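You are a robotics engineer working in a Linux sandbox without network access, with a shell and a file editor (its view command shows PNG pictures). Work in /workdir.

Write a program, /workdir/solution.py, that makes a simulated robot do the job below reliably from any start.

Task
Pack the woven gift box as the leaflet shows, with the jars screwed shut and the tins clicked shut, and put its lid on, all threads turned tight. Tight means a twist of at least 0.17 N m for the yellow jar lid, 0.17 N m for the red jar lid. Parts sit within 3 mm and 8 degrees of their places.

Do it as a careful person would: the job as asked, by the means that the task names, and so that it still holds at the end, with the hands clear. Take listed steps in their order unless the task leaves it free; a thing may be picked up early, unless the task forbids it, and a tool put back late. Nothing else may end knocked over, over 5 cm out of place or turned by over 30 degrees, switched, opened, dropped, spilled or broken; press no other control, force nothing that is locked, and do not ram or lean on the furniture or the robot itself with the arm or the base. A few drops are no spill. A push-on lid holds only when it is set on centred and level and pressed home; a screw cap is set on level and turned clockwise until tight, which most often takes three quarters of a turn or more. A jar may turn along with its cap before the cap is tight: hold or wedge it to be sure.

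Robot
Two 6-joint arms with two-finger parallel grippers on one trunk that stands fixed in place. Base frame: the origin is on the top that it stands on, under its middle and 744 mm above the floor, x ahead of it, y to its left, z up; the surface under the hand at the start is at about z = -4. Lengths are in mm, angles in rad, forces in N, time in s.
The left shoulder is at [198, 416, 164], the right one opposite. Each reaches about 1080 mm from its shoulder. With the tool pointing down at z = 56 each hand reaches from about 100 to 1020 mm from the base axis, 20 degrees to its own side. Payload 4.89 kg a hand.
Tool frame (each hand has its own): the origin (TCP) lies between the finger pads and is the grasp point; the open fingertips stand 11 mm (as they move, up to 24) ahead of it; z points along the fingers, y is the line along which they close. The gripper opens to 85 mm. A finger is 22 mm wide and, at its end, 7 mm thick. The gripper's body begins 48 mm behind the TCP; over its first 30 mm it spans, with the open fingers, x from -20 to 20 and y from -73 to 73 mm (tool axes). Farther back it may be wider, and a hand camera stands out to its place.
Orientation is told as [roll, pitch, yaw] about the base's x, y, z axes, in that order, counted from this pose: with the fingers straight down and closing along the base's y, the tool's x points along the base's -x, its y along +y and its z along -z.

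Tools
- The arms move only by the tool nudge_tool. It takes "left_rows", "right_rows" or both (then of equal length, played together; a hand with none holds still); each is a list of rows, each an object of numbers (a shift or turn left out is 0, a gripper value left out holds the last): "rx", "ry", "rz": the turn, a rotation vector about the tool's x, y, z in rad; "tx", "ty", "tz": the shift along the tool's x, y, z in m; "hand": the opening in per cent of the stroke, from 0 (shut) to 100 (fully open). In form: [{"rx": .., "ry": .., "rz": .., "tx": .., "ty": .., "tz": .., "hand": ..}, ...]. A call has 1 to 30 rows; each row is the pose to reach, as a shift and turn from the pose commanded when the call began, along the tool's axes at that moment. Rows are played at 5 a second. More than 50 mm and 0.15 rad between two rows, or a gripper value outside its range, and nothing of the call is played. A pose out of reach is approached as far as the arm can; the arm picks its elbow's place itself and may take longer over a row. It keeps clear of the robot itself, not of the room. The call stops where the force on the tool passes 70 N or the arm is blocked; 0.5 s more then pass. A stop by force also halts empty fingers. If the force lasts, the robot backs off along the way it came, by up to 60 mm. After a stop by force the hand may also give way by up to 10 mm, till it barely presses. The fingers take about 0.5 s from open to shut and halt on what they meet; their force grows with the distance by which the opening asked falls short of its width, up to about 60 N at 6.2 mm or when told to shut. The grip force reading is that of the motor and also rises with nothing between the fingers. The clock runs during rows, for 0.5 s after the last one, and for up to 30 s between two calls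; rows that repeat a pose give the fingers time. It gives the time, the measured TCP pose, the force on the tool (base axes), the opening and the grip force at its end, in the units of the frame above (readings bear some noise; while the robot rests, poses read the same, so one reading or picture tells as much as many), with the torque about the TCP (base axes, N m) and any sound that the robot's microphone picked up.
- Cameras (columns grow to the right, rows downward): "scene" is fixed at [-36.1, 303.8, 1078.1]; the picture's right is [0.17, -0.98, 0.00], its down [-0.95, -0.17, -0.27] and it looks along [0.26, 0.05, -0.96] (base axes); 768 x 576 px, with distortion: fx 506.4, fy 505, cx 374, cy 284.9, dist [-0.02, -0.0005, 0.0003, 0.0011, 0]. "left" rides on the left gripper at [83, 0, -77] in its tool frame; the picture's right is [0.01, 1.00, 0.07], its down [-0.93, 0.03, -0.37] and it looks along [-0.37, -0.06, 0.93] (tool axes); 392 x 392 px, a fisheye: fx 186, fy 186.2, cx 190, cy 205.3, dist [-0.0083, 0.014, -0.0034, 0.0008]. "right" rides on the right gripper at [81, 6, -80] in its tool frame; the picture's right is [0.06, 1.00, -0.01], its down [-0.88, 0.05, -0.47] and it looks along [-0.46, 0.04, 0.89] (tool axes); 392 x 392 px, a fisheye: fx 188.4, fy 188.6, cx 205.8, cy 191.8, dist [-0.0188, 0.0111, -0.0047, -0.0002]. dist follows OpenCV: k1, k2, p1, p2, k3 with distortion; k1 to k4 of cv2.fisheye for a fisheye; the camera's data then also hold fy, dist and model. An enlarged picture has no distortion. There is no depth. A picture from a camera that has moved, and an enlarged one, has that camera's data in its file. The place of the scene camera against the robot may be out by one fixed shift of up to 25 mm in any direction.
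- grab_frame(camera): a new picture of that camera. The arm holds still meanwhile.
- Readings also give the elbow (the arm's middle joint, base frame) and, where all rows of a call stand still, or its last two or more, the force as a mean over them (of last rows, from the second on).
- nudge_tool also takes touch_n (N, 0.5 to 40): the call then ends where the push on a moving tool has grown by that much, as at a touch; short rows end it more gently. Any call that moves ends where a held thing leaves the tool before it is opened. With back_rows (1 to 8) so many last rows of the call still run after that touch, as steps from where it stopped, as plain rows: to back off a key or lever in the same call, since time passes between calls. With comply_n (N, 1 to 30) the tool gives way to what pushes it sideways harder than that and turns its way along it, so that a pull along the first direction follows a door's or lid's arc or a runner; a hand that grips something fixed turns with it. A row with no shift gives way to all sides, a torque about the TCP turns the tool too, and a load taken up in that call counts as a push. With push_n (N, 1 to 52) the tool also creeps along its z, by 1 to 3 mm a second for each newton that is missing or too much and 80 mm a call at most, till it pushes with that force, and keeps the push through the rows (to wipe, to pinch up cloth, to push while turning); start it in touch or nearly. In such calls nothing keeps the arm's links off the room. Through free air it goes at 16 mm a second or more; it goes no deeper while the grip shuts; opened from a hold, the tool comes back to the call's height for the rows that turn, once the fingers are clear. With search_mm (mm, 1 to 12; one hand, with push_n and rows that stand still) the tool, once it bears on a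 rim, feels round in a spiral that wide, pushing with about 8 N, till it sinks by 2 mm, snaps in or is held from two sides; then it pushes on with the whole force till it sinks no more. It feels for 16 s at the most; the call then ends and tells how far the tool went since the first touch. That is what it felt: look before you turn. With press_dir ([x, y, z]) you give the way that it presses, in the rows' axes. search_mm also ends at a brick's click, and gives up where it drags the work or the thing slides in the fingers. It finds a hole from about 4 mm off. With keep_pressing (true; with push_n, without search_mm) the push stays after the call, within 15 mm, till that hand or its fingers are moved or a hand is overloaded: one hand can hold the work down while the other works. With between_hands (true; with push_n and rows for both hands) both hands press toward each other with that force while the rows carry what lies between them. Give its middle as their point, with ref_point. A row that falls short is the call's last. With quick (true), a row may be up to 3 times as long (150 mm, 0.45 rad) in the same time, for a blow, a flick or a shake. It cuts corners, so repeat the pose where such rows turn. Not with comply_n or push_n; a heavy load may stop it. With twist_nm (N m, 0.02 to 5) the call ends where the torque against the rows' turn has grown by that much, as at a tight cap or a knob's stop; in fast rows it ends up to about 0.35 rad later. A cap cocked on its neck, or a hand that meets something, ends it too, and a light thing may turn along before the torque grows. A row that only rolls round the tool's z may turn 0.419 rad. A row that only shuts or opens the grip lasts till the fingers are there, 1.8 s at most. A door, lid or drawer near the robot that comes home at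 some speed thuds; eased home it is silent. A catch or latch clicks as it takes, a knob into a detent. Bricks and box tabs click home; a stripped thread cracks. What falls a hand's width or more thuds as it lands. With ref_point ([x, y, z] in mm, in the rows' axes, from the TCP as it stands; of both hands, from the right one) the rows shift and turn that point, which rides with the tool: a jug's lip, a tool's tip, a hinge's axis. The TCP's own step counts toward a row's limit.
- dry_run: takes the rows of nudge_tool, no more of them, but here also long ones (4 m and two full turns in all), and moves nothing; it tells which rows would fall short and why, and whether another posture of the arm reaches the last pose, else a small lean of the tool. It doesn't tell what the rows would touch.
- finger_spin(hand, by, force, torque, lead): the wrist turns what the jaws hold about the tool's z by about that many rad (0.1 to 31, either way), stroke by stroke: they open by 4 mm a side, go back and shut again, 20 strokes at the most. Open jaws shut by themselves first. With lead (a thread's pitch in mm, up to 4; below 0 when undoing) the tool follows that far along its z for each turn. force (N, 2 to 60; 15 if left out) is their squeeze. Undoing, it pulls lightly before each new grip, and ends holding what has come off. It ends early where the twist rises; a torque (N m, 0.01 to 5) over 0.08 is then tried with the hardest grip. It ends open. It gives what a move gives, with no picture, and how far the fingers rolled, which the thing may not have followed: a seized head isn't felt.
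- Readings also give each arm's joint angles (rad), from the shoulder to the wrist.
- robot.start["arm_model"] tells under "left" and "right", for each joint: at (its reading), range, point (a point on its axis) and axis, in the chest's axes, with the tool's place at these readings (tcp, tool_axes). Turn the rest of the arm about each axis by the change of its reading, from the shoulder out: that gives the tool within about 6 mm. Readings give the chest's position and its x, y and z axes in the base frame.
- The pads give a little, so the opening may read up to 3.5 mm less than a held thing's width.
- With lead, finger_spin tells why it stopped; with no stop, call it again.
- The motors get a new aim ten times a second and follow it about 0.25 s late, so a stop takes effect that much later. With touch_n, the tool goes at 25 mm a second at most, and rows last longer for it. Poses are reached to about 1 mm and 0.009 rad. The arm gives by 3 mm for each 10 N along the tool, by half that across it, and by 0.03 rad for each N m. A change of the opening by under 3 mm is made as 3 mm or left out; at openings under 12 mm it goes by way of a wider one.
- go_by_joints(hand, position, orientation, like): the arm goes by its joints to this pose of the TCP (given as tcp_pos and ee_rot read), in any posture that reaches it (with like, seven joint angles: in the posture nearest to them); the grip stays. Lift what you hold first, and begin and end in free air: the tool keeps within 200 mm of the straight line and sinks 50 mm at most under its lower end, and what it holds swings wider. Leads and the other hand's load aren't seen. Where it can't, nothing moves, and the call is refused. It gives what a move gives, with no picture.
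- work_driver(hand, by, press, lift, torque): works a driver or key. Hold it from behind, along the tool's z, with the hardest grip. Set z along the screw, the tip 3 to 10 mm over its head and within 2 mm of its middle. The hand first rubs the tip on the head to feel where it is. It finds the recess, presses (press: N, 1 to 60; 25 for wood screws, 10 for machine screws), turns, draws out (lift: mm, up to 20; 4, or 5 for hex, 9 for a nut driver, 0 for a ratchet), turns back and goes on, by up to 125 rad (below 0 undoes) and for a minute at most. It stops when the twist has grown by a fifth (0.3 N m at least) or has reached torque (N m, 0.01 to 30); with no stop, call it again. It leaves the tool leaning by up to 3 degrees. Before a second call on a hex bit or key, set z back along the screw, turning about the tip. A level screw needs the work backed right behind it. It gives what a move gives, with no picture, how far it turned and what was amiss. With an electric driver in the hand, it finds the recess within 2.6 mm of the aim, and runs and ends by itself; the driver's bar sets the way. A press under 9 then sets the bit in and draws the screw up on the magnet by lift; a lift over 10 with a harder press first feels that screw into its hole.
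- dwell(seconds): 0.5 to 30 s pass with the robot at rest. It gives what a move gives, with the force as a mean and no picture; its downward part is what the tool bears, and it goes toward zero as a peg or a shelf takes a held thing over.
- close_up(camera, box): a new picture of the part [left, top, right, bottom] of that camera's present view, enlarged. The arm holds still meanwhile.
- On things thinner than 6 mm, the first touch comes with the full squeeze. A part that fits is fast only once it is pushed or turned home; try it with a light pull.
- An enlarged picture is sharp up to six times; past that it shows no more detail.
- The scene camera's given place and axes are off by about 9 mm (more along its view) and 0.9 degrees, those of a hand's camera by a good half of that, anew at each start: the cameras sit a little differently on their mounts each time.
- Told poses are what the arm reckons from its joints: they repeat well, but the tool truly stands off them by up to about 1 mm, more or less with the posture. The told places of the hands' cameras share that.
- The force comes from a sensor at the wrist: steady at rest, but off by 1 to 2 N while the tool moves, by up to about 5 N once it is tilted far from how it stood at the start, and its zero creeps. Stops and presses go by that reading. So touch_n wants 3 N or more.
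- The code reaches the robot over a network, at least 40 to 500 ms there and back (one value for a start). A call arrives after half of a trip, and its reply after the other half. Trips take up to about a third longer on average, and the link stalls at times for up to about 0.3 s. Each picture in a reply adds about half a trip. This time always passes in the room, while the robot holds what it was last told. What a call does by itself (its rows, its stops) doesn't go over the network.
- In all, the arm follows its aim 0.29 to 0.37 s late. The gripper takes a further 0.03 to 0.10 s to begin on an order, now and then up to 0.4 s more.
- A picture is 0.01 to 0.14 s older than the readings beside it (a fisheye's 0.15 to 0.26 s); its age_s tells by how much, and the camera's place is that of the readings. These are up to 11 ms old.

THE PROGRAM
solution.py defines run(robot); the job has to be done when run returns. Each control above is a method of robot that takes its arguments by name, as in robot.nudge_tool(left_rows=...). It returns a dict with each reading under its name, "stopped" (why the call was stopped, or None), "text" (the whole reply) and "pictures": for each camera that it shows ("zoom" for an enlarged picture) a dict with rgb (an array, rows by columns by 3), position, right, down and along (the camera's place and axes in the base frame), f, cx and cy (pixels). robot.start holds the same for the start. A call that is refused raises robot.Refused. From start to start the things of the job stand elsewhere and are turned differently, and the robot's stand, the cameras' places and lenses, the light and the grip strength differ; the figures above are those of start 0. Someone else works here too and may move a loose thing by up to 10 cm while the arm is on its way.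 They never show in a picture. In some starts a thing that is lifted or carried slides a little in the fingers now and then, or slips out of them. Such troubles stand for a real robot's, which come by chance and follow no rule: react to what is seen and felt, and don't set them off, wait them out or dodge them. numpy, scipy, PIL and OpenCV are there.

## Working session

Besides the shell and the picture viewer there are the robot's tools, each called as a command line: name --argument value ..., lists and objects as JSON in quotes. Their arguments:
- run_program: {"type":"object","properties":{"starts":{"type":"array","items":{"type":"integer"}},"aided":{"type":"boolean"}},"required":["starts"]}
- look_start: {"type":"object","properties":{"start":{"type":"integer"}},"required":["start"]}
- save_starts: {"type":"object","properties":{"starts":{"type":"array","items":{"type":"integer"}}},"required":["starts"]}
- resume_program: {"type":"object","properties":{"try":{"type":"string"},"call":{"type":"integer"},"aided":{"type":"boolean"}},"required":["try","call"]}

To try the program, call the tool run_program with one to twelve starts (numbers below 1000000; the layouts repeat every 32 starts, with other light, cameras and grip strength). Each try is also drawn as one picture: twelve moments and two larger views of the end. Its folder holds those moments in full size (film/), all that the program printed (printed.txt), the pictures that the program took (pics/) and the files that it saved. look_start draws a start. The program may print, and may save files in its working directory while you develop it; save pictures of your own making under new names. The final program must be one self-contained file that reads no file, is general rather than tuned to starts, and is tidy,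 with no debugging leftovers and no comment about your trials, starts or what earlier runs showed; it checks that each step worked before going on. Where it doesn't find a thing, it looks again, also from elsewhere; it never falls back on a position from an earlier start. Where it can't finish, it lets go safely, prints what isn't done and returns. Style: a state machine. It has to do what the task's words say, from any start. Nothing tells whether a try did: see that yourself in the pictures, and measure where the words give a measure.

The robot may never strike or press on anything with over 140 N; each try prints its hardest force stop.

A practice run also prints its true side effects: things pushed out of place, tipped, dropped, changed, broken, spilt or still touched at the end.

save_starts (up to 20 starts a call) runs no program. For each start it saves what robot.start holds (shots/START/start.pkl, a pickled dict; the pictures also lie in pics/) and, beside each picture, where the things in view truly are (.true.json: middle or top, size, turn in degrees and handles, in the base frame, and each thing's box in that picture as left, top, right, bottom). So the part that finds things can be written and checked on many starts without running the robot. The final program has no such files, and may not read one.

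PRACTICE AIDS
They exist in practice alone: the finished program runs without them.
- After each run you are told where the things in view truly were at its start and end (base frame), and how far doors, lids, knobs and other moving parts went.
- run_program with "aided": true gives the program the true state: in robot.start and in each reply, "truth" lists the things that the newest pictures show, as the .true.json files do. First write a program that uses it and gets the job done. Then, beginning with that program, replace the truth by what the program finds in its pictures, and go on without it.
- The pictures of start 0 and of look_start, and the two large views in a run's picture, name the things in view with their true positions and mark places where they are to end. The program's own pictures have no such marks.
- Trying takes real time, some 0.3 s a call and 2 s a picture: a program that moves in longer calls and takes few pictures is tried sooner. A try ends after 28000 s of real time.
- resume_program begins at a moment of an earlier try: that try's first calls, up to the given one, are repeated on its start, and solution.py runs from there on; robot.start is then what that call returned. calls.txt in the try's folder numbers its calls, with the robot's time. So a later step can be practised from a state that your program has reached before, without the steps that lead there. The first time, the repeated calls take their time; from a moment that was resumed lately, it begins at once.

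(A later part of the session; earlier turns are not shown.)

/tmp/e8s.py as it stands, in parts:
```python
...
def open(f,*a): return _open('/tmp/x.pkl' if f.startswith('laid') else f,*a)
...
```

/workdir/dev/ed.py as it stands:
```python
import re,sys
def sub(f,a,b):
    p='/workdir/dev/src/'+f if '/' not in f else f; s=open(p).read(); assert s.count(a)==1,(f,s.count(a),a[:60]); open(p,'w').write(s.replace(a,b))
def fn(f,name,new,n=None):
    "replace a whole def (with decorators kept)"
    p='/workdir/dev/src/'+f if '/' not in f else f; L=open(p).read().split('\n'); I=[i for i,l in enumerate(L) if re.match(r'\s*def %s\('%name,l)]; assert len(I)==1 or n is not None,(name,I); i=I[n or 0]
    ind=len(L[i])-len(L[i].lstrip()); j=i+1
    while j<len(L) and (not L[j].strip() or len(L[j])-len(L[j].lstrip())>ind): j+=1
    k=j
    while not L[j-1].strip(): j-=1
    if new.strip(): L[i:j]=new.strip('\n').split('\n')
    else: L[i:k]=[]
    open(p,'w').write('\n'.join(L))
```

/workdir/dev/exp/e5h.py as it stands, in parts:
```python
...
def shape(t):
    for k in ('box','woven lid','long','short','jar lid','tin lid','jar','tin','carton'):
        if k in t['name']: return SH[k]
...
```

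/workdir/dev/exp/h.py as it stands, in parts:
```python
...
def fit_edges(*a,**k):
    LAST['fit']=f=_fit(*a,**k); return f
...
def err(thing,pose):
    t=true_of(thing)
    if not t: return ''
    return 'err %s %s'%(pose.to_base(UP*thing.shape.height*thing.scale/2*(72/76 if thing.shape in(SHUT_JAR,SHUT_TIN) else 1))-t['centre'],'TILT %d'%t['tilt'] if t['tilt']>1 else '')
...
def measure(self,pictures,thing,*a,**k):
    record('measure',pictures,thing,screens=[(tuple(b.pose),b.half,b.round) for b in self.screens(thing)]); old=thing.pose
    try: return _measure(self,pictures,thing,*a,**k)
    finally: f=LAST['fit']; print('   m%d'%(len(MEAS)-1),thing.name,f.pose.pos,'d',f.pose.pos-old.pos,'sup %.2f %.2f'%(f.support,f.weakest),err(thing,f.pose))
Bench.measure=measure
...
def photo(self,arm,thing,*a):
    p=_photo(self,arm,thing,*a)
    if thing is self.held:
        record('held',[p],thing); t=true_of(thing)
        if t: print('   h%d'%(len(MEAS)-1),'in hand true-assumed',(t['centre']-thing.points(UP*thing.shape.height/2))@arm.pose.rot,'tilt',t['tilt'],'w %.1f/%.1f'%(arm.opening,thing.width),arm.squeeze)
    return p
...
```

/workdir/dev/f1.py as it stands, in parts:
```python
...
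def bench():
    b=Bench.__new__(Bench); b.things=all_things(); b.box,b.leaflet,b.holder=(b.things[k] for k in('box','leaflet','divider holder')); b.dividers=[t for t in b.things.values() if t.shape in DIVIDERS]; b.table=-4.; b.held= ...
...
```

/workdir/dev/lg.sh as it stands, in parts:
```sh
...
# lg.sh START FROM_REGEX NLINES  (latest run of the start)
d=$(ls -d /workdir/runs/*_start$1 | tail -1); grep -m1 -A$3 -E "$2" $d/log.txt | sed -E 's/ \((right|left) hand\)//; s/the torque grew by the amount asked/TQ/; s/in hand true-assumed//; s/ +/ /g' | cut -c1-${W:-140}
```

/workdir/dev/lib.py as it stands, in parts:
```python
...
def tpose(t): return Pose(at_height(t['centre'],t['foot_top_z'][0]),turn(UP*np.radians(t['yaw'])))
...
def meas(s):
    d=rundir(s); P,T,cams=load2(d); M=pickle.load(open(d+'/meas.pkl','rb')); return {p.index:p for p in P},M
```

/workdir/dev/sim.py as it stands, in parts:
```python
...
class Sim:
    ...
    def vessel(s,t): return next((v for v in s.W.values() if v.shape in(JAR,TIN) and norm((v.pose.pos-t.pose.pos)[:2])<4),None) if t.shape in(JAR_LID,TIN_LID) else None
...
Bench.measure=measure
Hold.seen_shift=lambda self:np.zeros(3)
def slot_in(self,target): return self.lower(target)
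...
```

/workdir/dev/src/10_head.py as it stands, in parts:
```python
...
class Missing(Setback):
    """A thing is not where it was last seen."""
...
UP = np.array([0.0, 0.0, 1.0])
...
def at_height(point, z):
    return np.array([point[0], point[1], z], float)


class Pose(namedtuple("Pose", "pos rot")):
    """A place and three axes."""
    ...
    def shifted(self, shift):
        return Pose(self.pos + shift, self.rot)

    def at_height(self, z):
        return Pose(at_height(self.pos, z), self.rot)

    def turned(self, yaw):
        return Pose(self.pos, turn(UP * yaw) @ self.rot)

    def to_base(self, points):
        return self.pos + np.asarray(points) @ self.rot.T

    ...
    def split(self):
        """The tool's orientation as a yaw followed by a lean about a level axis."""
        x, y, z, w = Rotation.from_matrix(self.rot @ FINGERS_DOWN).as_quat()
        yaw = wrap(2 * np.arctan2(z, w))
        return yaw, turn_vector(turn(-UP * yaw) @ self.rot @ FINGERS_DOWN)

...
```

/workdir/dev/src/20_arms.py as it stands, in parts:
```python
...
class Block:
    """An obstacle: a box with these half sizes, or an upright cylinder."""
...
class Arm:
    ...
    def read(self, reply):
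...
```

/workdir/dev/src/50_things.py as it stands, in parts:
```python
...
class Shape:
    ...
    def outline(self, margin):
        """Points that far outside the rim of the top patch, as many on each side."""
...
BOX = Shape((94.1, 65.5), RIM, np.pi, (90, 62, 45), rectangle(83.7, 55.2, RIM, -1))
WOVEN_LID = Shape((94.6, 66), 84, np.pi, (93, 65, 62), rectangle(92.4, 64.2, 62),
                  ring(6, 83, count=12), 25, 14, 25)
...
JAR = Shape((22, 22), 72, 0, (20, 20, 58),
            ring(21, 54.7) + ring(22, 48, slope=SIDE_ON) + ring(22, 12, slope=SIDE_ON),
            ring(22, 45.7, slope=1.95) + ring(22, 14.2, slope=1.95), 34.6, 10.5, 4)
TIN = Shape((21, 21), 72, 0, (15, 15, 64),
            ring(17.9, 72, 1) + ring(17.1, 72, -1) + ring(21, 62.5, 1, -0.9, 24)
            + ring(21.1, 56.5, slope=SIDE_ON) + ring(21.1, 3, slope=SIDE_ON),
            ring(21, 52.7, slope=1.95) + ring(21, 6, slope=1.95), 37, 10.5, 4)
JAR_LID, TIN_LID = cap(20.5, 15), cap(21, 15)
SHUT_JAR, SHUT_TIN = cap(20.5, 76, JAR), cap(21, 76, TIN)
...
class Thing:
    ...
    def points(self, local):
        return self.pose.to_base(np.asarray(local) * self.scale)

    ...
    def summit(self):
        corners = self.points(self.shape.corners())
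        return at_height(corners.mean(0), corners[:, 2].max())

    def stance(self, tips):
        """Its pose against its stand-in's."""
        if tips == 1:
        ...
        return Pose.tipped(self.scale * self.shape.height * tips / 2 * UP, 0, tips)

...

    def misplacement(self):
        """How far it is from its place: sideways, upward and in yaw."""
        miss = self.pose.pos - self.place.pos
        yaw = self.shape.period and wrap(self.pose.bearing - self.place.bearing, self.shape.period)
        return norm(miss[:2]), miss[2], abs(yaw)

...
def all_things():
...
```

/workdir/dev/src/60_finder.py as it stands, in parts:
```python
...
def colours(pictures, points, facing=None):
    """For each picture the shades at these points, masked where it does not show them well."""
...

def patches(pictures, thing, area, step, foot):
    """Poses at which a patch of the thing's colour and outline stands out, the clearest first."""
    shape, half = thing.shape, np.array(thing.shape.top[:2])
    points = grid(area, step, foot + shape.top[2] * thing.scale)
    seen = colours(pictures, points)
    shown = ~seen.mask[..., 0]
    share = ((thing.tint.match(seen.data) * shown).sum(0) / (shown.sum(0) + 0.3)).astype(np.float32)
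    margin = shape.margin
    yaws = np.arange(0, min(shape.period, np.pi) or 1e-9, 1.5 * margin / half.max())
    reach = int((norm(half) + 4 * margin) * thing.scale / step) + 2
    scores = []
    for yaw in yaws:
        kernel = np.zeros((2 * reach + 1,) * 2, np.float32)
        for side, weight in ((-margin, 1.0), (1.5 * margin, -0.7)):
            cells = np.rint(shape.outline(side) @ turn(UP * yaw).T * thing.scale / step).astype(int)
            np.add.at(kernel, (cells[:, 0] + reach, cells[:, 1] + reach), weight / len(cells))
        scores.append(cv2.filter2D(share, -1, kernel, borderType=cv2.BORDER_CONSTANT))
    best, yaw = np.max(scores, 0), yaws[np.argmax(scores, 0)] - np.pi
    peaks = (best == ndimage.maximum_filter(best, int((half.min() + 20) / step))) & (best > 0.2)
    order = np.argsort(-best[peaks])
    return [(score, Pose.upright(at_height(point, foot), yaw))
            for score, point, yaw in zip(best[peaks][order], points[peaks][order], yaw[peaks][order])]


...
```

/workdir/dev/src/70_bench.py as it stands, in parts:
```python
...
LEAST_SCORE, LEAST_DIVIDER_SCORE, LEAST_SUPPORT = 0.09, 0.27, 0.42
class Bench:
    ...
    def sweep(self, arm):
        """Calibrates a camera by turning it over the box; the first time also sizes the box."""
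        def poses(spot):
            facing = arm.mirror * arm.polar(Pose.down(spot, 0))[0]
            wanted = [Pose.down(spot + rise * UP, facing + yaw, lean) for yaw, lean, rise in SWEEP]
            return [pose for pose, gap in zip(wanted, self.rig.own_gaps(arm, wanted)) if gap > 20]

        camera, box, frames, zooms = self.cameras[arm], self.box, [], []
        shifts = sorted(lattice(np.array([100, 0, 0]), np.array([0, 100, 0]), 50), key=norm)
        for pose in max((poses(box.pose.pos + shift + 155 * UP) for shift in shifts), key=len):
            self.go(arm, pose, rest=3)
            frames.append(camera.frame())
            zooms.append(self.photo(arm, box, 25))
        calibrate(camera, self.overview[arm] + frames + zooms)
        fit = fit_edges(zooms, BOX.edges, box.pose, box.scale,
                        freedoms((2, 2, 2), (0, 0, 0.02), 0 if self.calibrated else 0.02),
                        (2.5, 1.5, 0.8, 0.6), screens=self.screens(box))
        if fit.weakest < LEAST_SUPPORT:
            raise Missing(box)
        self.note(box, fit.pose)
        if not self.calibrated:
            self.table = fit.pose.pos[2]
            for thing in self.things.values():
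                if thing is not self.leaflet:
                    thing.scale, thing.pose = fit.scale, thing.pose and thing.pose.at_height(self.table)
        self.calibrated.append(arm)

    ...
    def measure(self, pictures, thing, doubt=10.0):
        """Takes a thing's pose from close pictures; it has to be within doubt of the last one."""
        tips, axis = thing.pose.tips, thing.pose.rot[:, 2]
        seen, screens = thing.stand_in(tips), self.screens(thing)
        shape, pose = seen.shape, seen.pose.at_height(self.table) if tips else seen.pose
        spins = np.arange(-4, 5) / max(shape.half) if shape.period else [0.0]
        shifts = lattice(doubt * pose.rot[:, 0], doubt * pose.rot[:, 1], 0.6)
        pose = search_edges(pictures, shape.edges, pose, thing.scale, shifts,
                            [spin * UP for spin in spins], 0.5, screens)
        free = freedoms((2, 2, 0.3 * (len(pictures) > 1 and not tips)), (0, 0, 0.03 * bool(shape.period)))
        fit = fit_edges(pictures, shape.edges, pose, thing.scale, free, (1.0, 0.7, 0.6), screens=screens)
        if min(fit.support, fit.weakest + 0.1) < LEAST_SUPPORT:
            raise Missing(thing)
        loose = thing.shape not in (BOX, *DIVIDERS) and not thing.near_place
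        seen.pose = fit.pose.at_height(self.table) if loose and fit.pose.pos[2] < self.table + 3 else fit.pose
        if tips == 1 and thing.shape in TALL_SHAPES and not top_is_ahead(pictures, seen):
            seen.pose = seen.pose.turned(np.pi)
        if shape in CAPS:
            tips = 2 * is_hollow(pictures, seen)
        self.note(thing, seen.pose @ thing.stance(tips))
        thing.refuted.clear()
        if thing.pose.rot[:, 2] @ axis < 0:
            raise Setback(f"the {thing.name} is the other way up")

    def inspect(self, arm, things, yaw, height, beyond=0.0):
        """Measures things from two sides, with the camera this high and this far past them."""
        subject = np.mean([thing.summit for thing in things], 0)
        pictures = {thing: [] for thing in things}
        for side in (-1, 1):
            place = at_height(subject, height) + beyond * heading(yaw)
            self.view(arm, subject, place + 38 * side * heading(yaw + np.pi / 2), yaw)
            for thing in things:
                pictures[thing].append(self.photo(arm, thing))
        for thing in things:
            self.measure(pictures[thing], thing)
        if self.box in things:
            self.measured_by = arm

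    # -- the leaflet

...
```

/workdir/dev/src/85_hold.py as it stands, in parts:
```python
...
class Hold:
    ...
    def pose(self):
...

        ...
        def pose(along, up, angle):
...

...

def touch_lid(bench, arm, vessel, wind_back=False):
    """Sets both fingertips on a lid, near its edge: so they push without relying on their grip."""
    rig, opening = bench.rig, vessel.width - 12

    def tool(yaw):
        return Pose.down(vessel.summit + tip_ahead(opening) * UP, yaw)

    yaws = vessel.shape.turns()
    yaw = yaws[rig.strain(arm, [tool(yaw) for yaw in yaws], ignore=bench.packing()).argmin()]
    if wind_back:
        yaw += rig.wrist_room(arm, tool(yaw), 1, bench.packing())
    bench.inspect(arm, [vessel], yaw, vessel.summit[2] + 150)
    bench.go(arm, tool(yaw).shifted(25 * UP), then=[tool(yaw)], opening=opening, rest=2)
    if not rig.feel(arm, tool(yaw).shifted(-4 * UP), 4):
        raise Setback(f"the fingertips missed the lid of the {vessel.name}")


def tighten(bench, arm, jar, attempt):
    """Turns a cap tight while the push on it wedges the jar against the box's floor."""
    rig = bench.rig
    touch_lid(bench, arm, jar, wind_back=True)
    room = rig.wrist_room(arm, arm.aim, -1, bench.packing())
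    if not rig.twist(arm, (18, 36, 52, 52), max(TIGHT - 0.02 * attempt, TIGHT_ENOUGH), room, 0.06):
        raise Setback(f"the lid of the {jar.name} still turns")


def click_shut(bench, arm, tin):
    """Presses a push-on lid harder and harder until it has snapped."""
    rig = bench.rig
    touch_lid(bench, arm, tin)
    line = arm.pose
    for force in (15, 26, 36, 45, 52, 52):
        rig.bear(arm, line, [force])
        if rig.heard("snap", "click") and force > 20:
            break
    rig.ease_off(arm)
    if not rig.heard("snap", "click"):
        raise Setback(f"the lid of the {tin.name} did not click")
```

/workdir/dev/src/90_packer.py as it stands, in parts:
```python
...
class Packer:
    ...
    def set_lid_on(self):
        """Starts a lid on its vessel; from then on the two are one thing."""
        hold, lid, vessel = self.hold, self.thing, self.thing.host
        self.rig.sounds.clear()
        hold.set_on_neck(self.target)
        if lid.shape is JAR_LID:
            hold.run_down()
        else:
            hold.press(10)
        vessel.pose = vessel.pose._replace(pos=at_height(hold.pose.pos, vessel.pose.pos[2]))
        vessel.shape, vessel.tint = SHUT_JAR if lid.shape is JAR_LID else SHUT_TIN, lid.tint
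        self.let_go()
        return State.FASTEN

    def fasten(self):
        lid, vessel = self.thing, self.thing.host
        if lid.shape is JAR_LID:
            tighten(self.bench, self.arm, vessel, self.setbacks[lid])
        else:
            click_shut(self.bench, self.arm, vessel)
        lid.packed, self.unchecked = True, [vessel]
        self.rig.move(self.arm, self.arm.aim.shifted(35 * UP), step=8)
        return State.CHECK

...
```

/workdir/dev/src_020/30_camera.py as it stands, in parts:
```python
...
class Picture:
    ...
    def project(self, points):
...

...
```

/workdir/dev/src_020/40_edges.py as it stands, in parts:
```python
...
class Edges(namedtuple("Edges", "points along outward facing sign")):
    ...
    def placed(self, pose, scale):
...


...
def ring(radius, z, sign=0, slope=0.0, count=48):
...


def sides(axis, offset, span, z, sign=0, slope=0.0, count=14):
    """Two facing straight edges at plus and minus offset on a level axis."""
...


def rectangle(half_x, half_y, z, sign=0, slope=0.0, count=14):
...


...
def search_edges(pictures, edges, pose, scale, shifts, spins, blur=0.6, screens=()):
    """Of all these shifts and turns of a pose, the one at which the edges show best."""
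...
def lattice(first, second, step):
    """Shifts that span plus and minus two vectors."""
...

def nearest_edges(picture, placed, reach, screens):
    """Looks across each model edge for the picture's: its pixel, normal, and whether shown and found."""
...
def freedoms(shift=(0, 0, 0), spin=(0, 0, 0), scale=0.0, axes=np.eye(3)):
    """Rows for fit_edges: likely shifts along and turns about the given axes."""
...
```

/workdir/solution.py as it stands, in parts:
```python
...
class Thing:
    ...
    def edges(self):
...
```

View /workdir/v/a.png

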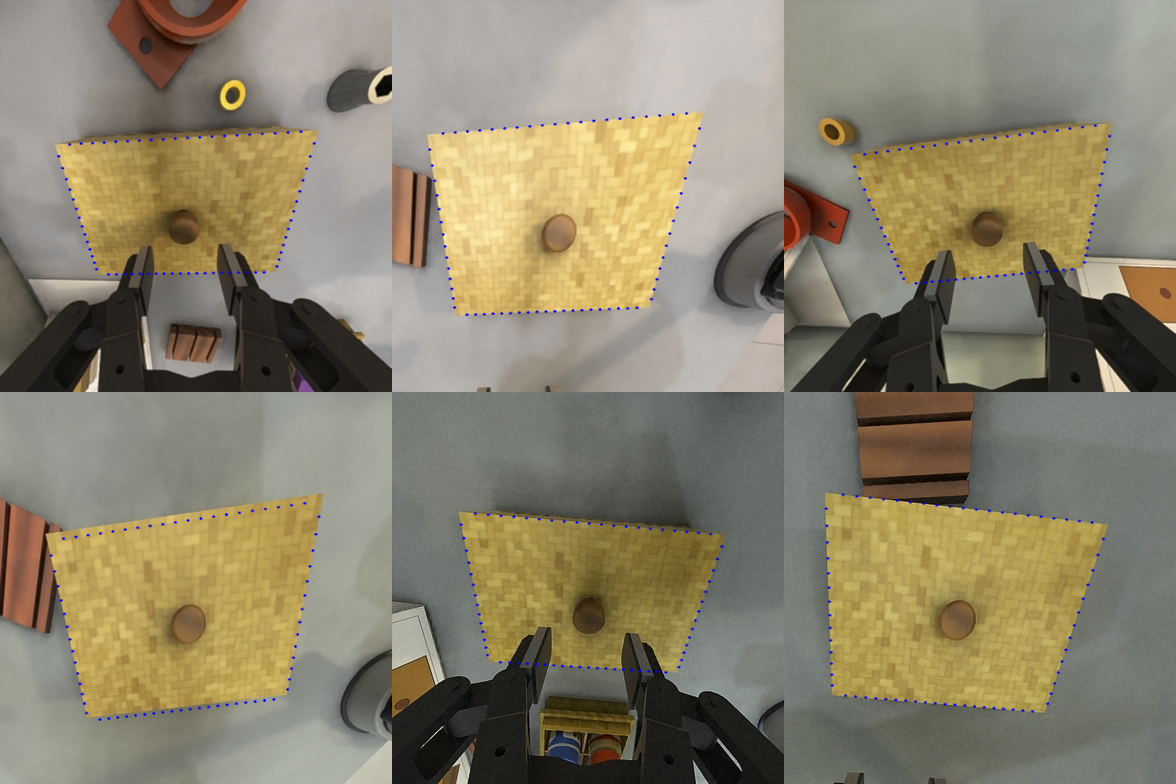

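```bash
cd /workdir && cat > /tmp/a.py <<'EOF'
exec(open('/workdir/dev/lib.py').read())
for d in('020_start4','020_start10','020_start11','020_start14','020_start8','019_start1'):
    P,M=meas('/workdir/runs/'+d); W=[m for m in M if m['name']=='woven lid' and m['kind']=='measure']; o=[]
    for m in(W[1],W[-1]):
        pics=[P[i] for i in m['pics']]; s=m['scale']; f=fit_edges(pics,WOVEN_LID.edges,Pose(*m['prior']),s,freedoms((2,2,1),(0,0,.03)),(3,2,1.5,1.5),.6)
        pl=WOVEN_LID.edges.placed(f.pose,s); ma=[nearest_edges(p,pl,1.5,()) for p in pics]
        def res(x):
            e=rectangle(92.4+x[0],64.2+x[1],62+x[2],count=14); e=sides(0,92.4+x[0],.88*64.2,62+x[2])+sides(1,64.2+x[1],.88*92.4,62+x[2],count=20)
            pts=e.placed(f.pose.shifted([x[3],x[4],0]).turned(x[5]/100),s).points
            return np.concatenate([((p.project(pts)-a)*n).sum(-1)[ok] for p,(a,n,_,ok) in zip(pics,ma)])
        r=least_squares(res,np.zeros(6),loss='cauchy',f_scale=.3); o.append((r.x[:3].round(2),round(float(np.std(r.fun)),2),round(float(f.pose.pos[2]+r.x[2]*s-m['truth']['foot_top_z'][0]),1)))
    print(d,round(s,3),m['truth']['size'],*o)
EOF
python3 /tmp/a.py
```

```text
020_start4 1.027 [194.0, 135.0, 86.0] (array([ 1.09,  0.88, -1.77]), 0.17, -2.5) (array([ 0.93,  0.61, -2.04]), 0.35, -2.0)
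020_start10 1.007 [191.0, 133.0, 85.0] (array([ 1.42,  1.07, -2.36]), 0.17, -2.2) (array([ 1.24,  0.92, -2.82]), 0.14, -1.4)
020_start11 0.984 [186.0, 130.0, 83.0] (array([ 1.01,  0.79, -1.83]), 0.16, -1.7) (array([ 1.13,  0.81, -2.48]), 0.27, -2.4)
020_start14 0.988 [187.0, 130.0, 83.0] (array([ 1.37,  0.94, -2.58]), 0.1, -3.1) (array([ 1.28,  0.95, -2.93]), 0.12, -2.5)
020_start8 0.931 [176.0, 123.0, 78.0] (array([ 1.34,  1.01, -2.23]), 0.12, -2.3) (array([ 1.64,  1.19, -3.9 ]), 0.19, -2.3)
019_start1 0.944 [179.0, 125.0, 79.0] (array([ 1.3 ,  0.94, -2.09]), 0.16, -1.6) (array([ 1.33,  0.99, -3.18]), 0.16, -1.6)
```

```bash
cd /workdir && cat > /tmp/e.py <<'EOF'
exec(open('/workdir/dev/ed.py').read())
sub('50_things.py',"(93, 65, 62), rectangle(92.4, 64.2, 62)","(93, 65, 60), rectangle(93.7, 65.1, 59.8)")
EOF
python3 /tmp/e.py; grep -nE "^   m[0-9]+ box.* sup [0-9.]+ 0\.[0-6]" runs/020_*/log.txt runs/019_*/log.txt runs/02[234]_*/log.txt | sed -E 's/runs.//; s/.log.txt:[0-9]+: +/ /; s/box.*sup//'; cat > /tmp/a.py <<'EOF'
exec(open('/workdir/dev/lib.py').read())
for d in('020_start4','020_start10','020_start11','020_start14','020_start8','019_start1'):
    P,M=meas('/workdir/runs/'+d); W=[m for m in M if m['name']=='woven lid' and m['kind']=='measure']; o=[]
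    for m in W:
        pics=[P[i] for i in m['pics']]; s=m['scale']; pose=Pose(*m['prior']).at_height(m['truth']['foot_top_z'][0])
        pose=search_edges(pics,WOVEN_LID.edges,pose,s,lattice(6*pose.rot[:,0],6*pose.rot[:,1],.6),[0*UP],.5)
        f=fit_edges(pics,WOVEN_LID.edges,pose,s,freedoms((2,2,.3*(len(pics)>1)),(0,0,.03)),(1,.7,.6)); o.append('%.2f %.2f %s'%(f.support,f.weakest,(f.pose.pos-tpose(m['truth']).pos).round(1)))
    print(d,*o)
EOF
python3 /tmp/a.py; cat dev/hv.py
```

```text
020_start11 m67  0.63 0.22 err [-0.4  0.3  0.9] 
020_start11 m86  0.82 0.64 err [ 0.4 -1.1  0.5] 
019_start3 m26  0.69 0.44 err [-0.7  0.4  0.2] 
019_start3 m61  0.80 0.62 err [-2.0  0.2  0.0] 
020_start4 0.96 0.96 [-0.4  0.4  0. ] 0.99 0.98 [-0.3  0.4 -0.4] 0.81 0.66 [ 0.3  0.2 -0.6]
020_start10 0.99 0.99 [0.6 0.2 0. ] 0.94 0.88 [0.7 0.2 0.3] 0.98 0.97 [0.7 0.6 0.7]
020_start11 0.99 0.99 [ 0.4 -0.1  0. ] 0.96 0.92 [0.3 0.  0.1] 0.87 0.80 [ 0.2 -0.5 -0.6]
020_start14 0.88 0.89 [0.1 0.7 0. ] 0.99 0.98 [ 0.   0.6 -0.8] 0.99 0.99 [ 0.6 -0.1 -0.3]
020_start8 0.99 0.99 [-0.3  0.7  0. ] 0.99 0.98 [-0.3  0.7 -0.1] 0.99 0.99 [-0.1  0.4  0. ] 0.98 0.97 [-0.   0.4  0.2] 0.95 0.90 [-0.2  0.6  0.5]
019_start1 0.94 0.94 [-0.4  0.2  0. ] 0.98 0.95 [-0.3  0.2  0.5] 0.99 0.97 [ 0.5 -0.5  0.6]
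import sys; sys.path.insert(0,'/workdir/dev')
from lib import *
def meas(s):
    d=rundir(s); P,T,cams=load2(d); M=pickle.load(open(d+'/meas.pkl','rb')); return {p.index:p for p in P},M
if __name__=='__main__':
    ims=[];lab=[]
    for a in sys.argv[2:]:
        s,ks=a.split(':'); P,M=meas(int(s) if s.isdigit() else s)
        for k in ks.split(','):
            m=M[int(k)]
            for i in m['pics']:
                p=P[i]; ims.append(draw(p,globals()[m['shape']].edges.placed(Pose(*m['prior']),m['scale']))); lab.append(f"{s}:{k} {m['name']}")
    sheet(ims,int(sys.argv[1]),labels=lab)
```

```bash
cd /workdir && grep -m1 -A52 -E "^SET_LID_ON yellow" runs/024_start5/log.txt | sed -E 's/ \((right|left) hand\)//; s/the torque grew by the amount asked/TQ/; s/in hand true-assumed//; s/ +/ /g' | cut -c1-130 | head -28; grep -m1 -A22 -E "^SET_LID_ON green" runs/024_start5/log.txt | sed -E 's/ \((right|left) hand\)//; s/the torque grew by the amount asked/TQ/; s/in hand true-assumed//; s/ +/ /g' | cut -c1-130;  grep -A4 "^CALIB" runs/024_start5/log.txt | grep scale; grep -n "def tip_ahead" -A4 dev/src/*.py; sed -n '/    def feel/,$p' dev/src/20_arms.py
```

```text
SET_LID_ON yellow lid left # 210 t 440.2
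 # 212 touch_n=4.0 row 21: touch [296.6 265.3 94.1] yaw 2.84 lean [ 0 -1] F [0 1 0] T -0.01 w 40.8
 # 213 push_n=12 [296.4 265.0 93.8] yaw 2.84 lean [2 0] F [ 0 -1 12] T 0.0 w 40.8
 # 214 push_n=12 [296.4 265.1 93.8] yaw 2.84 lean [2 0] F [ 1 0 12] T -0.01 w 40.8
 # 215 push_n=12 twist_nm=0.09 [296.9 265.6 92.4] yaw -0.17 lean [0 1] F [ 0 3 12] T -0.02 w 40.8
 # 216 push_n=12 twist_nm=0.09999999999999999 [297.3 265.4 91.0] yaw -3.05 lean [ 2 -1] F [ 1 -1 12] T 0.02 w 40.8
FASTEN yellow lid left # 219 t 469.3
 m21 yellow jar [296.6 265.3 3.9] d [-0.7 -0.0 0.5] sup 0.92 0.86 err [-0.4 -0.7 0.7] 
 # 228 touch_n=4 row 12: touch [296.4 264.9 102.7] yaw 2.89 lean [-3 -4] F [0 0 1] T 0.0 w 28.8
 # 229 push_n=18 [296.4 265.0 102.1] yaw 2.88 lean [-1 0] F [-1 0 17] T -0.01 w 29.3
 # 230 push_n=36 [296.6 265.0 101.8] yaw 2.88 lean [ 4 -2] F [-2 2 36] T -0.02 w 28.3
 # 231 push_n=52 [296.8 264.7 101.9] yaw 2.89 lean [-5 -1] F [-1 2 51] T 0.0 w 28.3
 # 232 push_n=52 [296.5 264.7 101.9] yaw 2.89 lean [-2 -2] F [ 3 1 51] T 0.0 w 28.3
 # 233 push_n=52 twist_nm=0.26 row 18: TQ [297.0 265.4 102.3] yaw 1.90 lean [ 1 -3] F [1 1 3] T -0.05 w 25.9
CHECK yellow lid left # 234 t 526.7
 m22 box [322.0 205.9 -0.2] d [ 0.0 -0.8 -0.2] sup 0.90 0.82 err [-0.0 -0.1 1.7] 
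 m23 yellow jar [297.0 264.8 3.4] d [ 0.1 0.2 -0.2] sup 0.85 0.78 err [-0.0 -0.2 0.3] 
 => [('yellow jar', [0.64, -0.38, 0.0], True)]
GRASP red lid left # 240 t 532.0 yaw -1.6 lean 0.0 [10, 18] False
 m24 red lid [391.8 345.3 -1.3] d [0.7 0.1 0.0] sup 0.98 0.98 err [0.8 0.3 1.2] 
 m25 red lid [391.8 345.3 -0.8] d [-0.0 -0.0 0.5] sup 0.96 0.94 err [0.8 0.3 1.6] 
 h26 [-0.3 -0.8 1.2] tilt 0 w 40.8/40.9 43.2
 grip w 40.8/40.9 F 43 first [-0.3 0.0 0.0] sup 0.98 
CARRY red lid left # 250 t 552.5
 m27 red jar [290.2 151.2 3.0] d [-0.1 -0.6 -0.3] sup 0.85 0.75 err [ 0.2 -0.8 -0.1] 
 h28 [-0.4 0.3 1.0] tilt 1 w 40.3/40.9 41.2
 grip w 40.3/40.9 F 41 first [-0.3 0.0 0.0] sup 0.93 
SET_LID_ON red lid left # 258 t 570.8
SET_LID_ON green lid left # 337 t 728.1
 # 339 touch_n=4.0 row 24: touch [354.4 261.7 94.8] yaw -0.08 lean [-2 -3] F [1 1 1] T -0.01 w 41.5
FASTEN green lid left # 343 t 743.4
 m43 green tin [353.8 261.7 4.3] d [-0.6 0.4 0.9] sup 0.99 0.98 err [-0.2 0.7 1.2] 
 # 349 touch_n=4 row 12: touch [354.1 261.3 103.5] yaw 0.27 lean [2 5] F [0 0 1] T 0.0 w 29.5
 # 350 push_n=15 [354.2 261.8 102.9] yaw 0.27 lean [0 0] F [ 1 0 14] T 0.01 w 29.5
 # 351 push_n=26 [354.0 260.9 102.1] yaw 0.27 lean [4 8] F [ 1 1 25] T 0.0 w 30.5
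 # 352 push_n=36 [354.2 260.9 101.9] yaw 0.27 lean [-1 4] F [ 1 0 35] T 0.0 w 28.3
 # 353 push_n=45 snap [354.5 261.4 101.0] yaw 0.27 lean [2 2] F [ 1 -1 45] T 0.01 w 28.3
 # 354 row 8: the held thing left the tool [354.2 261.2 102.1] yaw 0.27 lean [1 2] F [1 1 0] T 0.0 w 30.0
CHECK green lid left # 356 t 770.3
 m44 box [322.1 206.8 0.1] d [ 0.1 0.9 -0.1] sup 0.94 0.88 err [0.1 0.8 2.0] 
 m45 green tin [353.8 262.0 3.4] d [-0.0 -0.6 -0.8] sup 0.93 0.86 err [-0.2 0.0 0.3] 
 => [('green tin', [0.88, -0.65, 0.0], True)]
LAY blue tin left 1.112730685496898 # 362
 m46 blue tin [543.4 532.0 -1.5] d [ 1.2 -1.5 -0.2] sup 0.83 0.79 err [0.4 0.0 0.4] 
 grip w 42.0/41.9 F 17 
 to [309.3 67.0 19.6] [ 0.2 -0.9 0.4] 0.10486395288637021
Traceback (most recent call last):
 File "solution.py", line 2350, in run
 try: globals().get('main',_run)(robot)
 ~~~~~~~~~~~~~~~~~~~~~~~~~~^^^^^^^
 File "solution.py", line 2405, in main
   => scale 0.997 table -1.3 sup 0.94 0.79 (0.999, [-2.0, 48.0]) err [-0.7  0.9  0.6] 
dev/src/20_arms.py:17:def tip_ahead(opening):
dev/src/20_arms.py-18-    """How far the fingertips stand ahead of the TCP at this opening."""
dev/src/20_arms.py-19-    return np.sqrt(57.0 ** 2 - (opening / 2 - 6) ** 2) - 33.0
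dev/src/20_arms.py-20-
dev/src/20_arms.py-21-
    def feel(self, arm, goal, force, step=3.0):
        """Creeps toward goal; True if something was touched on the way."""
        return self.follow(arm, straight(arm.aim, goal, step), touch_n=force) is not None

    def bear(self, arm, line, forces):
        """Pushes down with each force in turn. That bends the wrist, so it is steered back onto line."""
        ahead = heading(arm.mirror * arm.joints[0])
        for force in forces:
            bend = WRIST_GIVE * (force - arm.force[2])
            bent = Pose(arm.pose.pos + bend * TOOL_LENGTH * ahead,
                        turn(bend * np.cross(ahead, UP)) @ arm.pose.rot)
            miss = bent.inverse() @ line
            goal = arm.aim @ Pose(miss.pos * [1, 1, 0], turn(turn_vector(miss.rot) * [1, 1, 0]))
            stopped = self.follow(arm, straight(arm.aim, goal, 1.0), rest=4, push_n=force)
            if stopped or line.to_local(arm.pose.pos)[2] > 20:
                raise Setback(f"the push did not take ({stopped})")

    def ease_off(self, arm):
        """Takes the load off a tool that pushes, without moving it."""
        self.follow(arm, straight(arm.aim, arm.pose, 4.0), rest=1)

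    def wrist_room(self, arm, tool, way, ignore):
        """How far the hand can turn from this pose: 1 counter-clockwise, -1 clockwise."""
        angles = np.arange(0, 6.3, 0.1)
        poses = [tool.turned(way * angle) for angle in angles]
        gaps = self.gaps(arm, poses, load=NO_LOAD, ignore=ignore)
        return angles[max(np.argmin(gaps > min(gaps[0] - 2, 10)) - 1, 0)]

    def twist(self, arm, forces, limit, angle, pace):
        """Bears down and turns clockwise by up to angle; True if the twist reached limit."""
        count = int(angle / pace) + 1
        self.bear(arm, arm.pose, forces)
        slack = arm.torque[2]
        for part in np.array_split(np.full(count, angle / count), count // 27 + 1):
            rows = [arm.aim @ Pose.upright([0, 0, 0], turned) for turned in np.cumsum(part)]
            stopped = self.follow(arm, rows, rest=2, push_n=forces[-1],
                                  twist_nm=max(limit - (arm.torque[2] - slack), 0.03))
            if stopped and "torque" in stopped:
                return True
            if stopped:
                raise Setback(f"the turn was stopped ({stopped})")
        self.ease_off(arm)
        return False

    def grip(self, arm, opening):
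        self.follow(arm, [arm.aim], opening=opening, rest=2)

    def unfold(self, arm):
        """Brings an arm that stands in another posture into the one that is planned with."""
        if np.abs(arm.solve(*arm.pose) - arm.joints).max() < 0.1:
            return
        for park in self.parks(arm):
            orientation = Rotation.from_matrix(park.rot @ FINGERS_DOWN).as_euler("xyz")
            try:
                self.call("go_by_joints", hand=arm.side, position=park.pos.tolist(),
                          orientation=orientation.tolist(),
                          like=np.insert(arm.solve(*park), 2, 0.0).tolist())
            except Setback:
                continue
            self.forget_aim(arm)
            if np.abs(arm.solve(*arm.pose) - arm.joints).max() < 0.1:
                return
        raise Setback(f"the {arm.side} arm cannot be brought into its working posture")
```

```bash
cd /workdir && cat > /tmp/a.py <<'EOF'
import os; os.environ['OMP_NUM_THREADS']=os.environ['OPENBLAS_NUM_THREADS']='1'
exec(open('/workdir/dev/lib.py').read())
def one(d):
    P,M=meas('/workdir/runs/'+d); R=[]
    for m in M:
        if m['kind']=='measure' and m['shape'] in('JAR','TIN','SHUT_JAR','SHUT_TIN') and m['tag'] in('carry','fasten','check') and m['truth'] and m['truth']['tilt']<2:
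            pics=[P[i] for i in m['pics']]; s=m['scale']; pose=Pose(*m['prior']); sh=globals()[m['shape']]; sc=[Block(Pose(*a),b,c) for a,b,c in m['screens']]
            pose=search_edges(pics,sh.edges,pose,s,lattice(6*pose.rot[:,0],6*pose.rot[:,1],.6),[0*UP],.5,sc)
            f=fit_edges(pics,sh.edges,pose,s,freedoms((2,2,.3)),(1,.7,.6),screens=sc)
            pts=f.pose.to_base(s*np.array([ring(r,76).points for r in np.arange(8,18.5,1.)]))
            c=colours(pics,pts); R.append((m['shape'],m['name'].split()[0],float(np.ma.median(np.sqrt(c.var(1).sum(-1))))))
    return R
from multiprocessing import Pool
R=sum(Pool(2).map(one,['020_start%d'%i for i in(4,5,6,7,8,9,10,11,12,13,14,15)]+['019_start1','024_start5','024_start3']),[])
for k in sorted({r[:2] for r in R}): v=[r[2] for r in R if r[:2]==k]; print(k,len(v),np.percentile(v,[0,5,50,95,100]).round(3).tolist())
EOF
python3 /tmp/a.py
```

```text
('JAR', 'red') 21 [0.113, 0.12, 0.198, 0.23, 0.247]
('JAR', 'yellow') 24 [0.187, 0.239, 0.286, 0.511, 0.553]
('SHUT_JAR', 'red') 24 [0.014, 0.015, 0.021, 0.031, 0.034]
('SHUT_JAR', 'yellow') 24 [0.014, 0.015, 0.022, 0.035, 0.04]
('SHUT_TIN', 'blue') 13 [0.014, 0.018, 0.028, 0.047, 0.048]
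('SHUT_TIN', 'green') 18 [0.013, 0.013, 0.022, 0.028, 0.032]
('TIN', 'blue') 15 [0.308, 0.31, 0.342, 0.394, 0.424]
('TIN', 'green') 26 [0.302, 0.309, 0.346, 0.386, 0.396]
```

```bash
cd /workdir && cat > /tmp/e.py <<'EOF'
exec(open('/workdir/dev/ed.py').read())
sub('60_finder.py','''def patches(''','''def is_covered(pictures, vessel):
    """Whether a vessel's top is all of one shade, as a lid is."""
    seen = colours(pictures, vessel.points([vessel.shape.outline(-inset) for inset in np.arange(3, 13)]))
    return bool(np.ma.median(np.sqrt(seen.var(1).sum(-1))) < 0.09)


def patches(''')
sub('70_bench.py',"if min(fit.support, fit.weakest + 0.1) < LEAST_SUPPORT:","if min(fit.support, fit.weakest + 0.22) < LEAST_SUPPORT:")
sub('70_bench.py','''        if self.box in things:
            self.measured_by = arm
''','''        if self.box in things:
            self.measured_by = arm
        return pictures
''')
sub('70_bench.py','''        if fit.weakest < LEAST_SUPPORT:
            raise Missing(box)''','''        if min(fit.support - 0.2, fit.weakest + 0.12) < LEAST_SUPPORT:
            raise Missing(box)''')
sub('50_things.py','''    def misplacement(self):''','''    def cover(self, lid):
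        """From now on a vessel is handled and looks like one thing with this lid, or with none."""
        bare = all_things()[self.name]
        self.shape = {JAR: SHUT_JAR, TIN: SHUT_TIN}[bare.shape] if lid else bare.shape
        self.tint = (lid or bare).tint

    def misplacement(self):''')
sub('90_packer.py',"        vessel.shape, vessel.tint = SHUT_JAR if lid.shape is JAR_LID else SHUT_TIN, lid.tint\n","        vessel.cover(lid)\n")
sub('90_packer.py',"tighten(self.bench, self.arm, vessel,","tighten(self.bench, self.arm, lid,")
sub('90_packer.py',"click_shut(self.bench, self.arm, vessel)","click_shut(self.bench, self.arm, lid)")
sub('85_hold.py',"def touch_lid(bench, arm, vessel, wind_back=False):","def touch_lid(bench, arm, lid, wind_back=False):")
sub('85_hold.py',"    rig, opening = bench.rig, vessel.width - 12\n","    rig, vessel, opening = bench.rig, lid.host, lid.width - 12\n")
sub('85_hold.py',"    bench.inspect(arm, [vessel], yaw, vessel.summit[2] + 150)\n","""    if not is_covered(bench.inspect(arm, [vessel], yaw, vessel.summit[2] + 150)[vessel], vessel):
        vessel.cover(None)
        raise Missing(lid)
""")
sub('85_hold.py','missed the lid of the {vessel.name}','missed the {lid.name}')
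sub('85_hold.py',"def tighten(bench, arm, jar, attempt):","def tighten(bench, arm, lid, attempt):")
sub('85_hold.py',"touch_lid(bench, arm, jar, wind_back=True)","touch_lid(bench, arm, lid, wind_back=True)")
sub('85_hold.py',"the lid of the {jar.name} still","the {lid.name} still")
sub('85_hold.py',"def click_shut(bench, arm, tin):","def click_shut(bench, arm, lid):")
sub('85_hold.py',"touch_lid(bench, arm, tin)","touch_lid(bench, arm, lid)")
sub('85_hold.py',"the lid of the {tin.name} did","the {lid.name} did")
sub('/workdir/dev/sim.py',"Hold.seen_shift=","is_covered=lambda *a:True\nHold.seen_shift=")
sub('/workdir/dev/exp/h.py',"'sup %.2f %.2f'%(f.support,f.weakest),err(thing,f.pose))","'sup %.2f %.2f'%(f.support,f.weakest),err(thing,thing.pose if thing.pose is not old else f.pose@thing.stance(old.tips)),'tips %d'%thing.pose.tips if thing.pose.tips else '')")
EOF
python3 /tmp/e.py; time python3 dev/sim.py 'range(32,64)' 0.12 | cut -c1-420; sed -n 1,60p dev/src/10_head.py
```

```text
32 OK 1059 cpu 17 | 33 OK 1110 cpu 19 | 34 OK 998 cpu 17 | 35 FAIL 1422 cpu 16 {'slip long divider tips 0': 1, 'slip red jar tips 1': 1}  {'CHOOSE: the red jar cannot be taken where it seems to be': 13} 
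37 FAIL 1528 cpu 19 {'moved yellow jar': 1, 'lean green tin': 1, 'aside green tin': 1, 'moved green tin': 1, 'moved blue tin': 1, 'slip blue tin tips 1': 1}  {'CHOOSE: the blue tin cannot be taken where it seems to be': 12} 
36 OK 1116 cpu 21 | 38 FAIL 942 cpu 15 {'slip long divider tips 0': 1, 'slip second short divider tips 0': 1, 'moved woven lid': 1, 'lean woven lid': 1, 'aside woven lid': 15}  {'PUT_ASIDE: there is no free spot for the woven lid': 14, 'FINISH: there is no free spot for the woven lid': 1} 
39 OK 965 cpu 17 | 41 OK 1123 cpu 21 | 40 OK 1241 cpu 27 {'slip yellow jar tips 1': 1, 'lean yellow jar': 1, 'aside yellow jar': 1, 'lean green tin': 1, 'aside green tin': 1, 'lean red lid': 1, 'aside red lid': 1, 'lean green lid': 1, 'aside green lid': 1, 'refused': 1, 'slip white carton tips 1': 1, 'lean white carton': 1, 'aside white carton': 1}  {'CARRY: the right arm fell short of [144. 136. 121.] (the rows fell
42 FAIL 1583 cpu 19 {'slip long divider tips 0': 1, 'lean yellow jar': 1, 'aside yellow jar': 1, 'moved green tin': 1, 'slip blue tin tips 1': 1}  {'CHOOSE: the blue tin cannot be taken where it seems to be': 13} 
43 OK 1337 cpu 34 | 44 OK 1290 cpu 23 | 45 OK 1148 cpu 23 | 46 FAIL 1560 cpu 19 {'slip long divider tips 0': 1, 'lean yellow jar': 2, 'aside yellow jar': 1, 'slip yellow jar tips 0': 1, 'moved red jar': 1, 'slip red jar tips 0': 1, 'lean green tin': 2, 'aside green tin': 1, 'slip green tin tips 1': 1}  {'CHOOSE: the green tin cannot be taken where it seems to be': 13} 
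47 OK 994 cpu 15 | 48 FAIL 2117 cpu 29 {'slip yellow jar tips 1': 1, 'lean yellow jar': 1, 'aside yellow jar': 1, 'moved red jar': 1, 'moved yellow lid': 1, 'lean red lid': 1, 'aside red lid': 1, 'moved red lid': 1, 'slip red lid tips 0': 1, 'slip purple carton tips 1': 1}  {'CHOOSE: the purple carton cannot be taken where it seems to be': 13} 
49 OK 1112 cpu 20 | 51 OK 1042 cpu 18 | 50 OK 1198 cpu 25 | 52 OK 1126 cpu 20 | 53 OK 1046 cpu 20 | 55 OK 1105 cpu 24 | 54 OK 1330 cpu 27 | 56 FAIL 1414 cpu 15 {'slip yellow jar tips 1': 1}  {'CHOOSE: the yellow jar cannot be taken where it seems to be': 13} 
57 OK 1155 cpu 21 | 58 OK 1025 cpu 22 | 59 FAIL 1579 cpu 21 {'slip first short divider tips 0': 2, 'slip second short divider tips 0': 1, 'moved yellow jar': 1, 'refused': 1, 'slip blue tin tips 1': 1}  {'GRASP: the fingers met something at the blue tin': 1, 'CHOOSE: the blue tin cannot be taken where it seems to be': 12} 
60 FAIL 1493 cpu 19 {'moved red jar': 1, 'slip blue tin tips 1': 1}  {'CHOOSE: the blue tin cannot be taken where it seems to be': 13} 
61 FAIL 1945 cpu 25 {'slip blue tin tips 0': 1, 'moved blue lid': 2, 'lean blue lid': 1}   
62 OK 1134 cpu 21 | 63 FAIL 1945 cpu 28 {'moved yellow lid': 1, 'lean yellow lid': 1, 'lean blue lid': 1, 'aside blue lid': 1, 'slip purple carton tips 1': 1}  {'CHOOSE: the purple carton cannot be taken where it seems to be': 13} 
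"""Packs the woven gift box as its leaflet shows.

Lengths are in mm, angles in rad, forces in N, all in the base frame unless said otherwise.
"""
import itertools
from collections import Counter, namedtuple
from dataclasses import dataclass, field, replace
from enum import Enum, auto
from functools import cached_property, partial

import cv2
import numpy as np
from scipy import ndimage
from scipy.optimize import least_squares, linear_sum_assignment
from scipy.sparse import coo_matrix
from scipy.sparse.csgraph import connected_components
from scipy.spatial.transform import Rotation


class Setback(Exception):
    """A step did not work out; it may be tried again."""


class Slipped(Setback):
    """The held thing has left the fingers."""


class Askew(Setback):
    """The held thing has to be set down and taken anew."""


class Missing(Setback):
    """A thing is not where it was last seen."""

    def __init__(self, thing, sign="is not where it was last seen"):
        super().__init__(f"the {thing.name} {sign}")
        self.thing = thing


# ---------------------------------------------------------------- geometry

UP = np.array([0.0, 0.0, 1.0])
FINGERS_DOWN = np.diag([-1.0, 1.0, -1.0])


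def norm(v):
    return np.linalg.norm(v, axis=-1)


def unit(v):
    return v / (norm(v)[..., None] + 1e-12)


def wrap(angle, period=2 * np.pi):
    return (angle + period / 2) % period - period / 2


def heading(yaw):
    return np.stack([np.cos(yaw), np.sin(yaw), np.zeros_like(yaw)], -1)

real	5m49.510s
user	11m10.244s
sys	0m3.209s
```

```bash
cd /workdir && grep -n -A14 "moved blue lid" /tmp/sim/61.txt | head -40 | cut -c1-130; sed -n 60,149p dev/src/10_head.py; sed -n 1,62p dev/src/20_arms.py
```

```text
54:   SIM moved blue lid
55-GRASP: the blue lid is not where it was last seen
56-recover blue lid left [-65. 229. 129.] aside
57-search blue lid left [-65. 229. 129.] aside
58-grasp blue lid right [189.  56. 176.] 
59:   SIM moved blue lid
60-GRASP: the blue lid is not where it was last seen
61-recover blue lid right [-157.  303.  131.] 
62-search blue lid right [-157.  303.  131.] 
63-SEARCH: the blue lid is not where it was last seen
64-recover blue lid right [-148.  258.  246.] 
65-search blue lid right [-148.  258.  246.] 
66-SEARCH: the blue lid is not where it was last seen
67-recover blue lid right [ 460. -286.  330.] 
68-search blue lid right [ 460. -286.  330.] 
69-SEARCH: the blue lid is not where it was last seen
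70-recover blue lid right [ 460. -286.  330.] 
71-search blue lid right [ 460. -286.  330.] 
72-SEARCH: the blue lid is not where it was last seen
73-recover blue lid right [ 460. -286.  330.] 


def turn(rotvec):
    return Rotation.from_rotvec(rotvec).as_matrix()


def turn_vector(matrix):
    return Rotation.from_matrix(matrix).as_rotvec()


def at_height(point, z):
    return np.array([point[0], point[1], z], float)


class Pose(namedtuple("Pose", "pos rot")):
    """A place and three axes."""

    @staticmethod
    def down(pos, yaw, lean=0.0):
        """The tool pointing down, its fingertips swung ahead by lean."""
        return Pose(np.array(pos, float), turn(UP * yaw) @ turn([0, -lean, 0]) @ FINGERS_DOWN)

    @staticmethod
    def upright(pos, yaw=0.0):
        return Pose(np.array(pos, float), turn(UP * yaw))

    @staticmethod
    def tipped(pos, yaw, tips):
        """A thing that has been tipped over toward yaw so many times."""
        return Pose(np.array(pos, float), turn(UP * yaw) @ turn([0, tips * np.pi / 2, 0]))

    def __matmul__(self, inner):
        return Pose(self.to_base(inner.pos), self.rot @ inner.rot)

    def inverse(self):
        return Pose(-self.pos @ self.rot, self.rot.T)

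    def shifted(self, shift):
        return Pose(self.pos + shift, self.rot)

    def at_height(self, z):
        return Pose(at_height(self.pos, z), self.rot)

    def turned(self, yaw):
        return Pose(self.pos, turn(UP * yaw) @ self.rot)

    def to_base(self, points):
        return self.pos + np.asarray(points) @ self.rot.T

    def to_local(self, points):
        return (np.asarray(points) - self.pos) @ self.rot

    def ahead(self, distance):
        return self.shifted(distance * self.rot[:, 2])

    def apart(self, other):
        """The distance to another pose, with a turn counted as at the rim of the gripper."""
        return norm(self.pos - other.pos) + 50 * norm(turn_vector(self.rot.T @ other.rot))

    @property
    def tips(self):
        """0 for a thing that stands, 1 for one on its side, 2 for one upside down."""
        return 1 - round(self.rot[2, 2])

    def at_rest(self):
        """The nearest pose in which a thing rests on level ground."""
        ahead = self.rot @ turn([0, -self.tips * np.pi / 2, 0])[:, 0]
        return Pose.tipped(self.pos, np.arctan2(ahead[1], ahead[0]), self.tips)

    @property
    def lean(self):
        """The angle between the z axis and the vertical."""
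        return np.arccos(min(abs(self.rot[2, 2]), 1.0))

    @property
    def bearing(self):
        """Where the x axis points, seen from above."""
        return np.arctan2(self.rot[1, 0], self.rot[0, 0])

    def split(self):
        """The tool's orientation as a yaw followed by a lean about a level axis."""
        x, y, z, w = Rotation.from_matrix(self.rot @ FINGERS_DOWN).as_quat()
        yaw = wrap(2 * np.arctan2(z, w))
        return yaw, turn_vector(turn(-UP * yaw) @ self.rot @ FINGERS_DOWN)

    @property
    def yaw(self):
        return self.split()[0]


# ---------------------------------------------------------------- the arms' shape

SHOULDER_HEIGHT, UPPER_ARM, FOREARM = 164.0, 425.0, 392.0
WRIST_ASIDE, WRIST_AHEAD, TOOL_LENGTH = 134.0, 100.0, 242.0
JOINT_LOW = np.array([-2.92, -1.60, 0.22, -1.10, 0.25, -3.00])
JOINT_HIGH = np.array([2.92, 1.90, 2.82, 4.70, 2.90, 3.00])
STROKE = 85.0
WRIST_GIVE = 3.0e-4           # rad for each N that the tool pushes down
NO_LOAD = np.zeros((0, 4))
LINK_RADII = np.array([66.0, 66.0, 50.0, 64.0, 44.0, 44.0, 44.0, 43.0])
LINK_BALLS = (4, 5, 11, 4, 12, 6, 5, 7)
TRUNK = (np.array([[0, 0, 0], [50, 0, 96], [-3, 0, 100]], float),
         np.array([[0, 0, 20], [-85, 0, 90], [-230, 0, 1000]], float),
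         np.array([54.0, 34.0, 26.0]))


def tip_ahead(opening):
    """How far the fingertips stand ahead of the TCP at this opening."""
    return np.sqrt(57.0 ** 2 - (opening / 2 - 6) ** 2) - 33.0


def hand_balls(opening):
    """Balls (x, y, z, radius in the tool frame) that cover the gripper and its camera."""
    tip, half = tip_ahead(opening), opening / 2
    finger = [(x, half + 3.5, tip - back, 4.5) for x in (-7, 0, 7) for back in (4, 14, 28)]
    finger += [(x, half + 8, tip - back, 6.5) for x in (-3, 3) for back in (12, 22, 32)]
    finger += [(0, half + 11, tip - 50, 14), (0, half + 22, tip - 54, 14),
               (0, 33 + 0.6 * half, tip - 76, 17), (0, 46 + 0.3 * half, tip - 96, 17),
               (0, 12, -68, 22), (-43, 7, -93, 18), (-43, 7, -113, 18)]
    balls = np.array(finger, float)
    return np.vstack([balls, balls * [1, -1, 1, 1], [(80, 0, -98, 27), (52, 0, -118, 14)]])


def capsule_gaps(balls, starts, ends, radii):
    """The gap between each ball and each capsule; leading axes broadcast."""
    axis = (ends - starts)[..., None, :, :]
    rel = balls[..., :, None, :3] - starts[..., None, :, :]
    along = np.clip((rel * axis).sum(-1) / (axis * axis).sum(-1), 0, 1)
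    return norm(rel - along[..., None] * axis) - radii - balls[..., :, None, 3]


@dataclass
class Block:
    """An obstacle: a box with these half sizes, or an upright cylinder."""
    pose: Pose
    half: np.ndarray
    round: bool = False

    @staticmethod
    def standing(centre, yaw, half_x, half_y, top, round=False):
        pose = Pose(at_height(centre, top - 500), turn(UP * yaw))
        return Block(pose, np.array([half_x, half_y, 500.0]), round)

    def gaps(self, balls):
        local = np.abs(self.pose.to_local(balls[..., :3]))
        if self.round:
            out = np.stack([norm(local[..., :2]), local[..., 2]], -1) - self.half[1:]
        else:
            out = local - self.half
        return norm(np.maximum(out, 0)) + np.minimum(out.max(-1), 0) - balls[..., 3]
```

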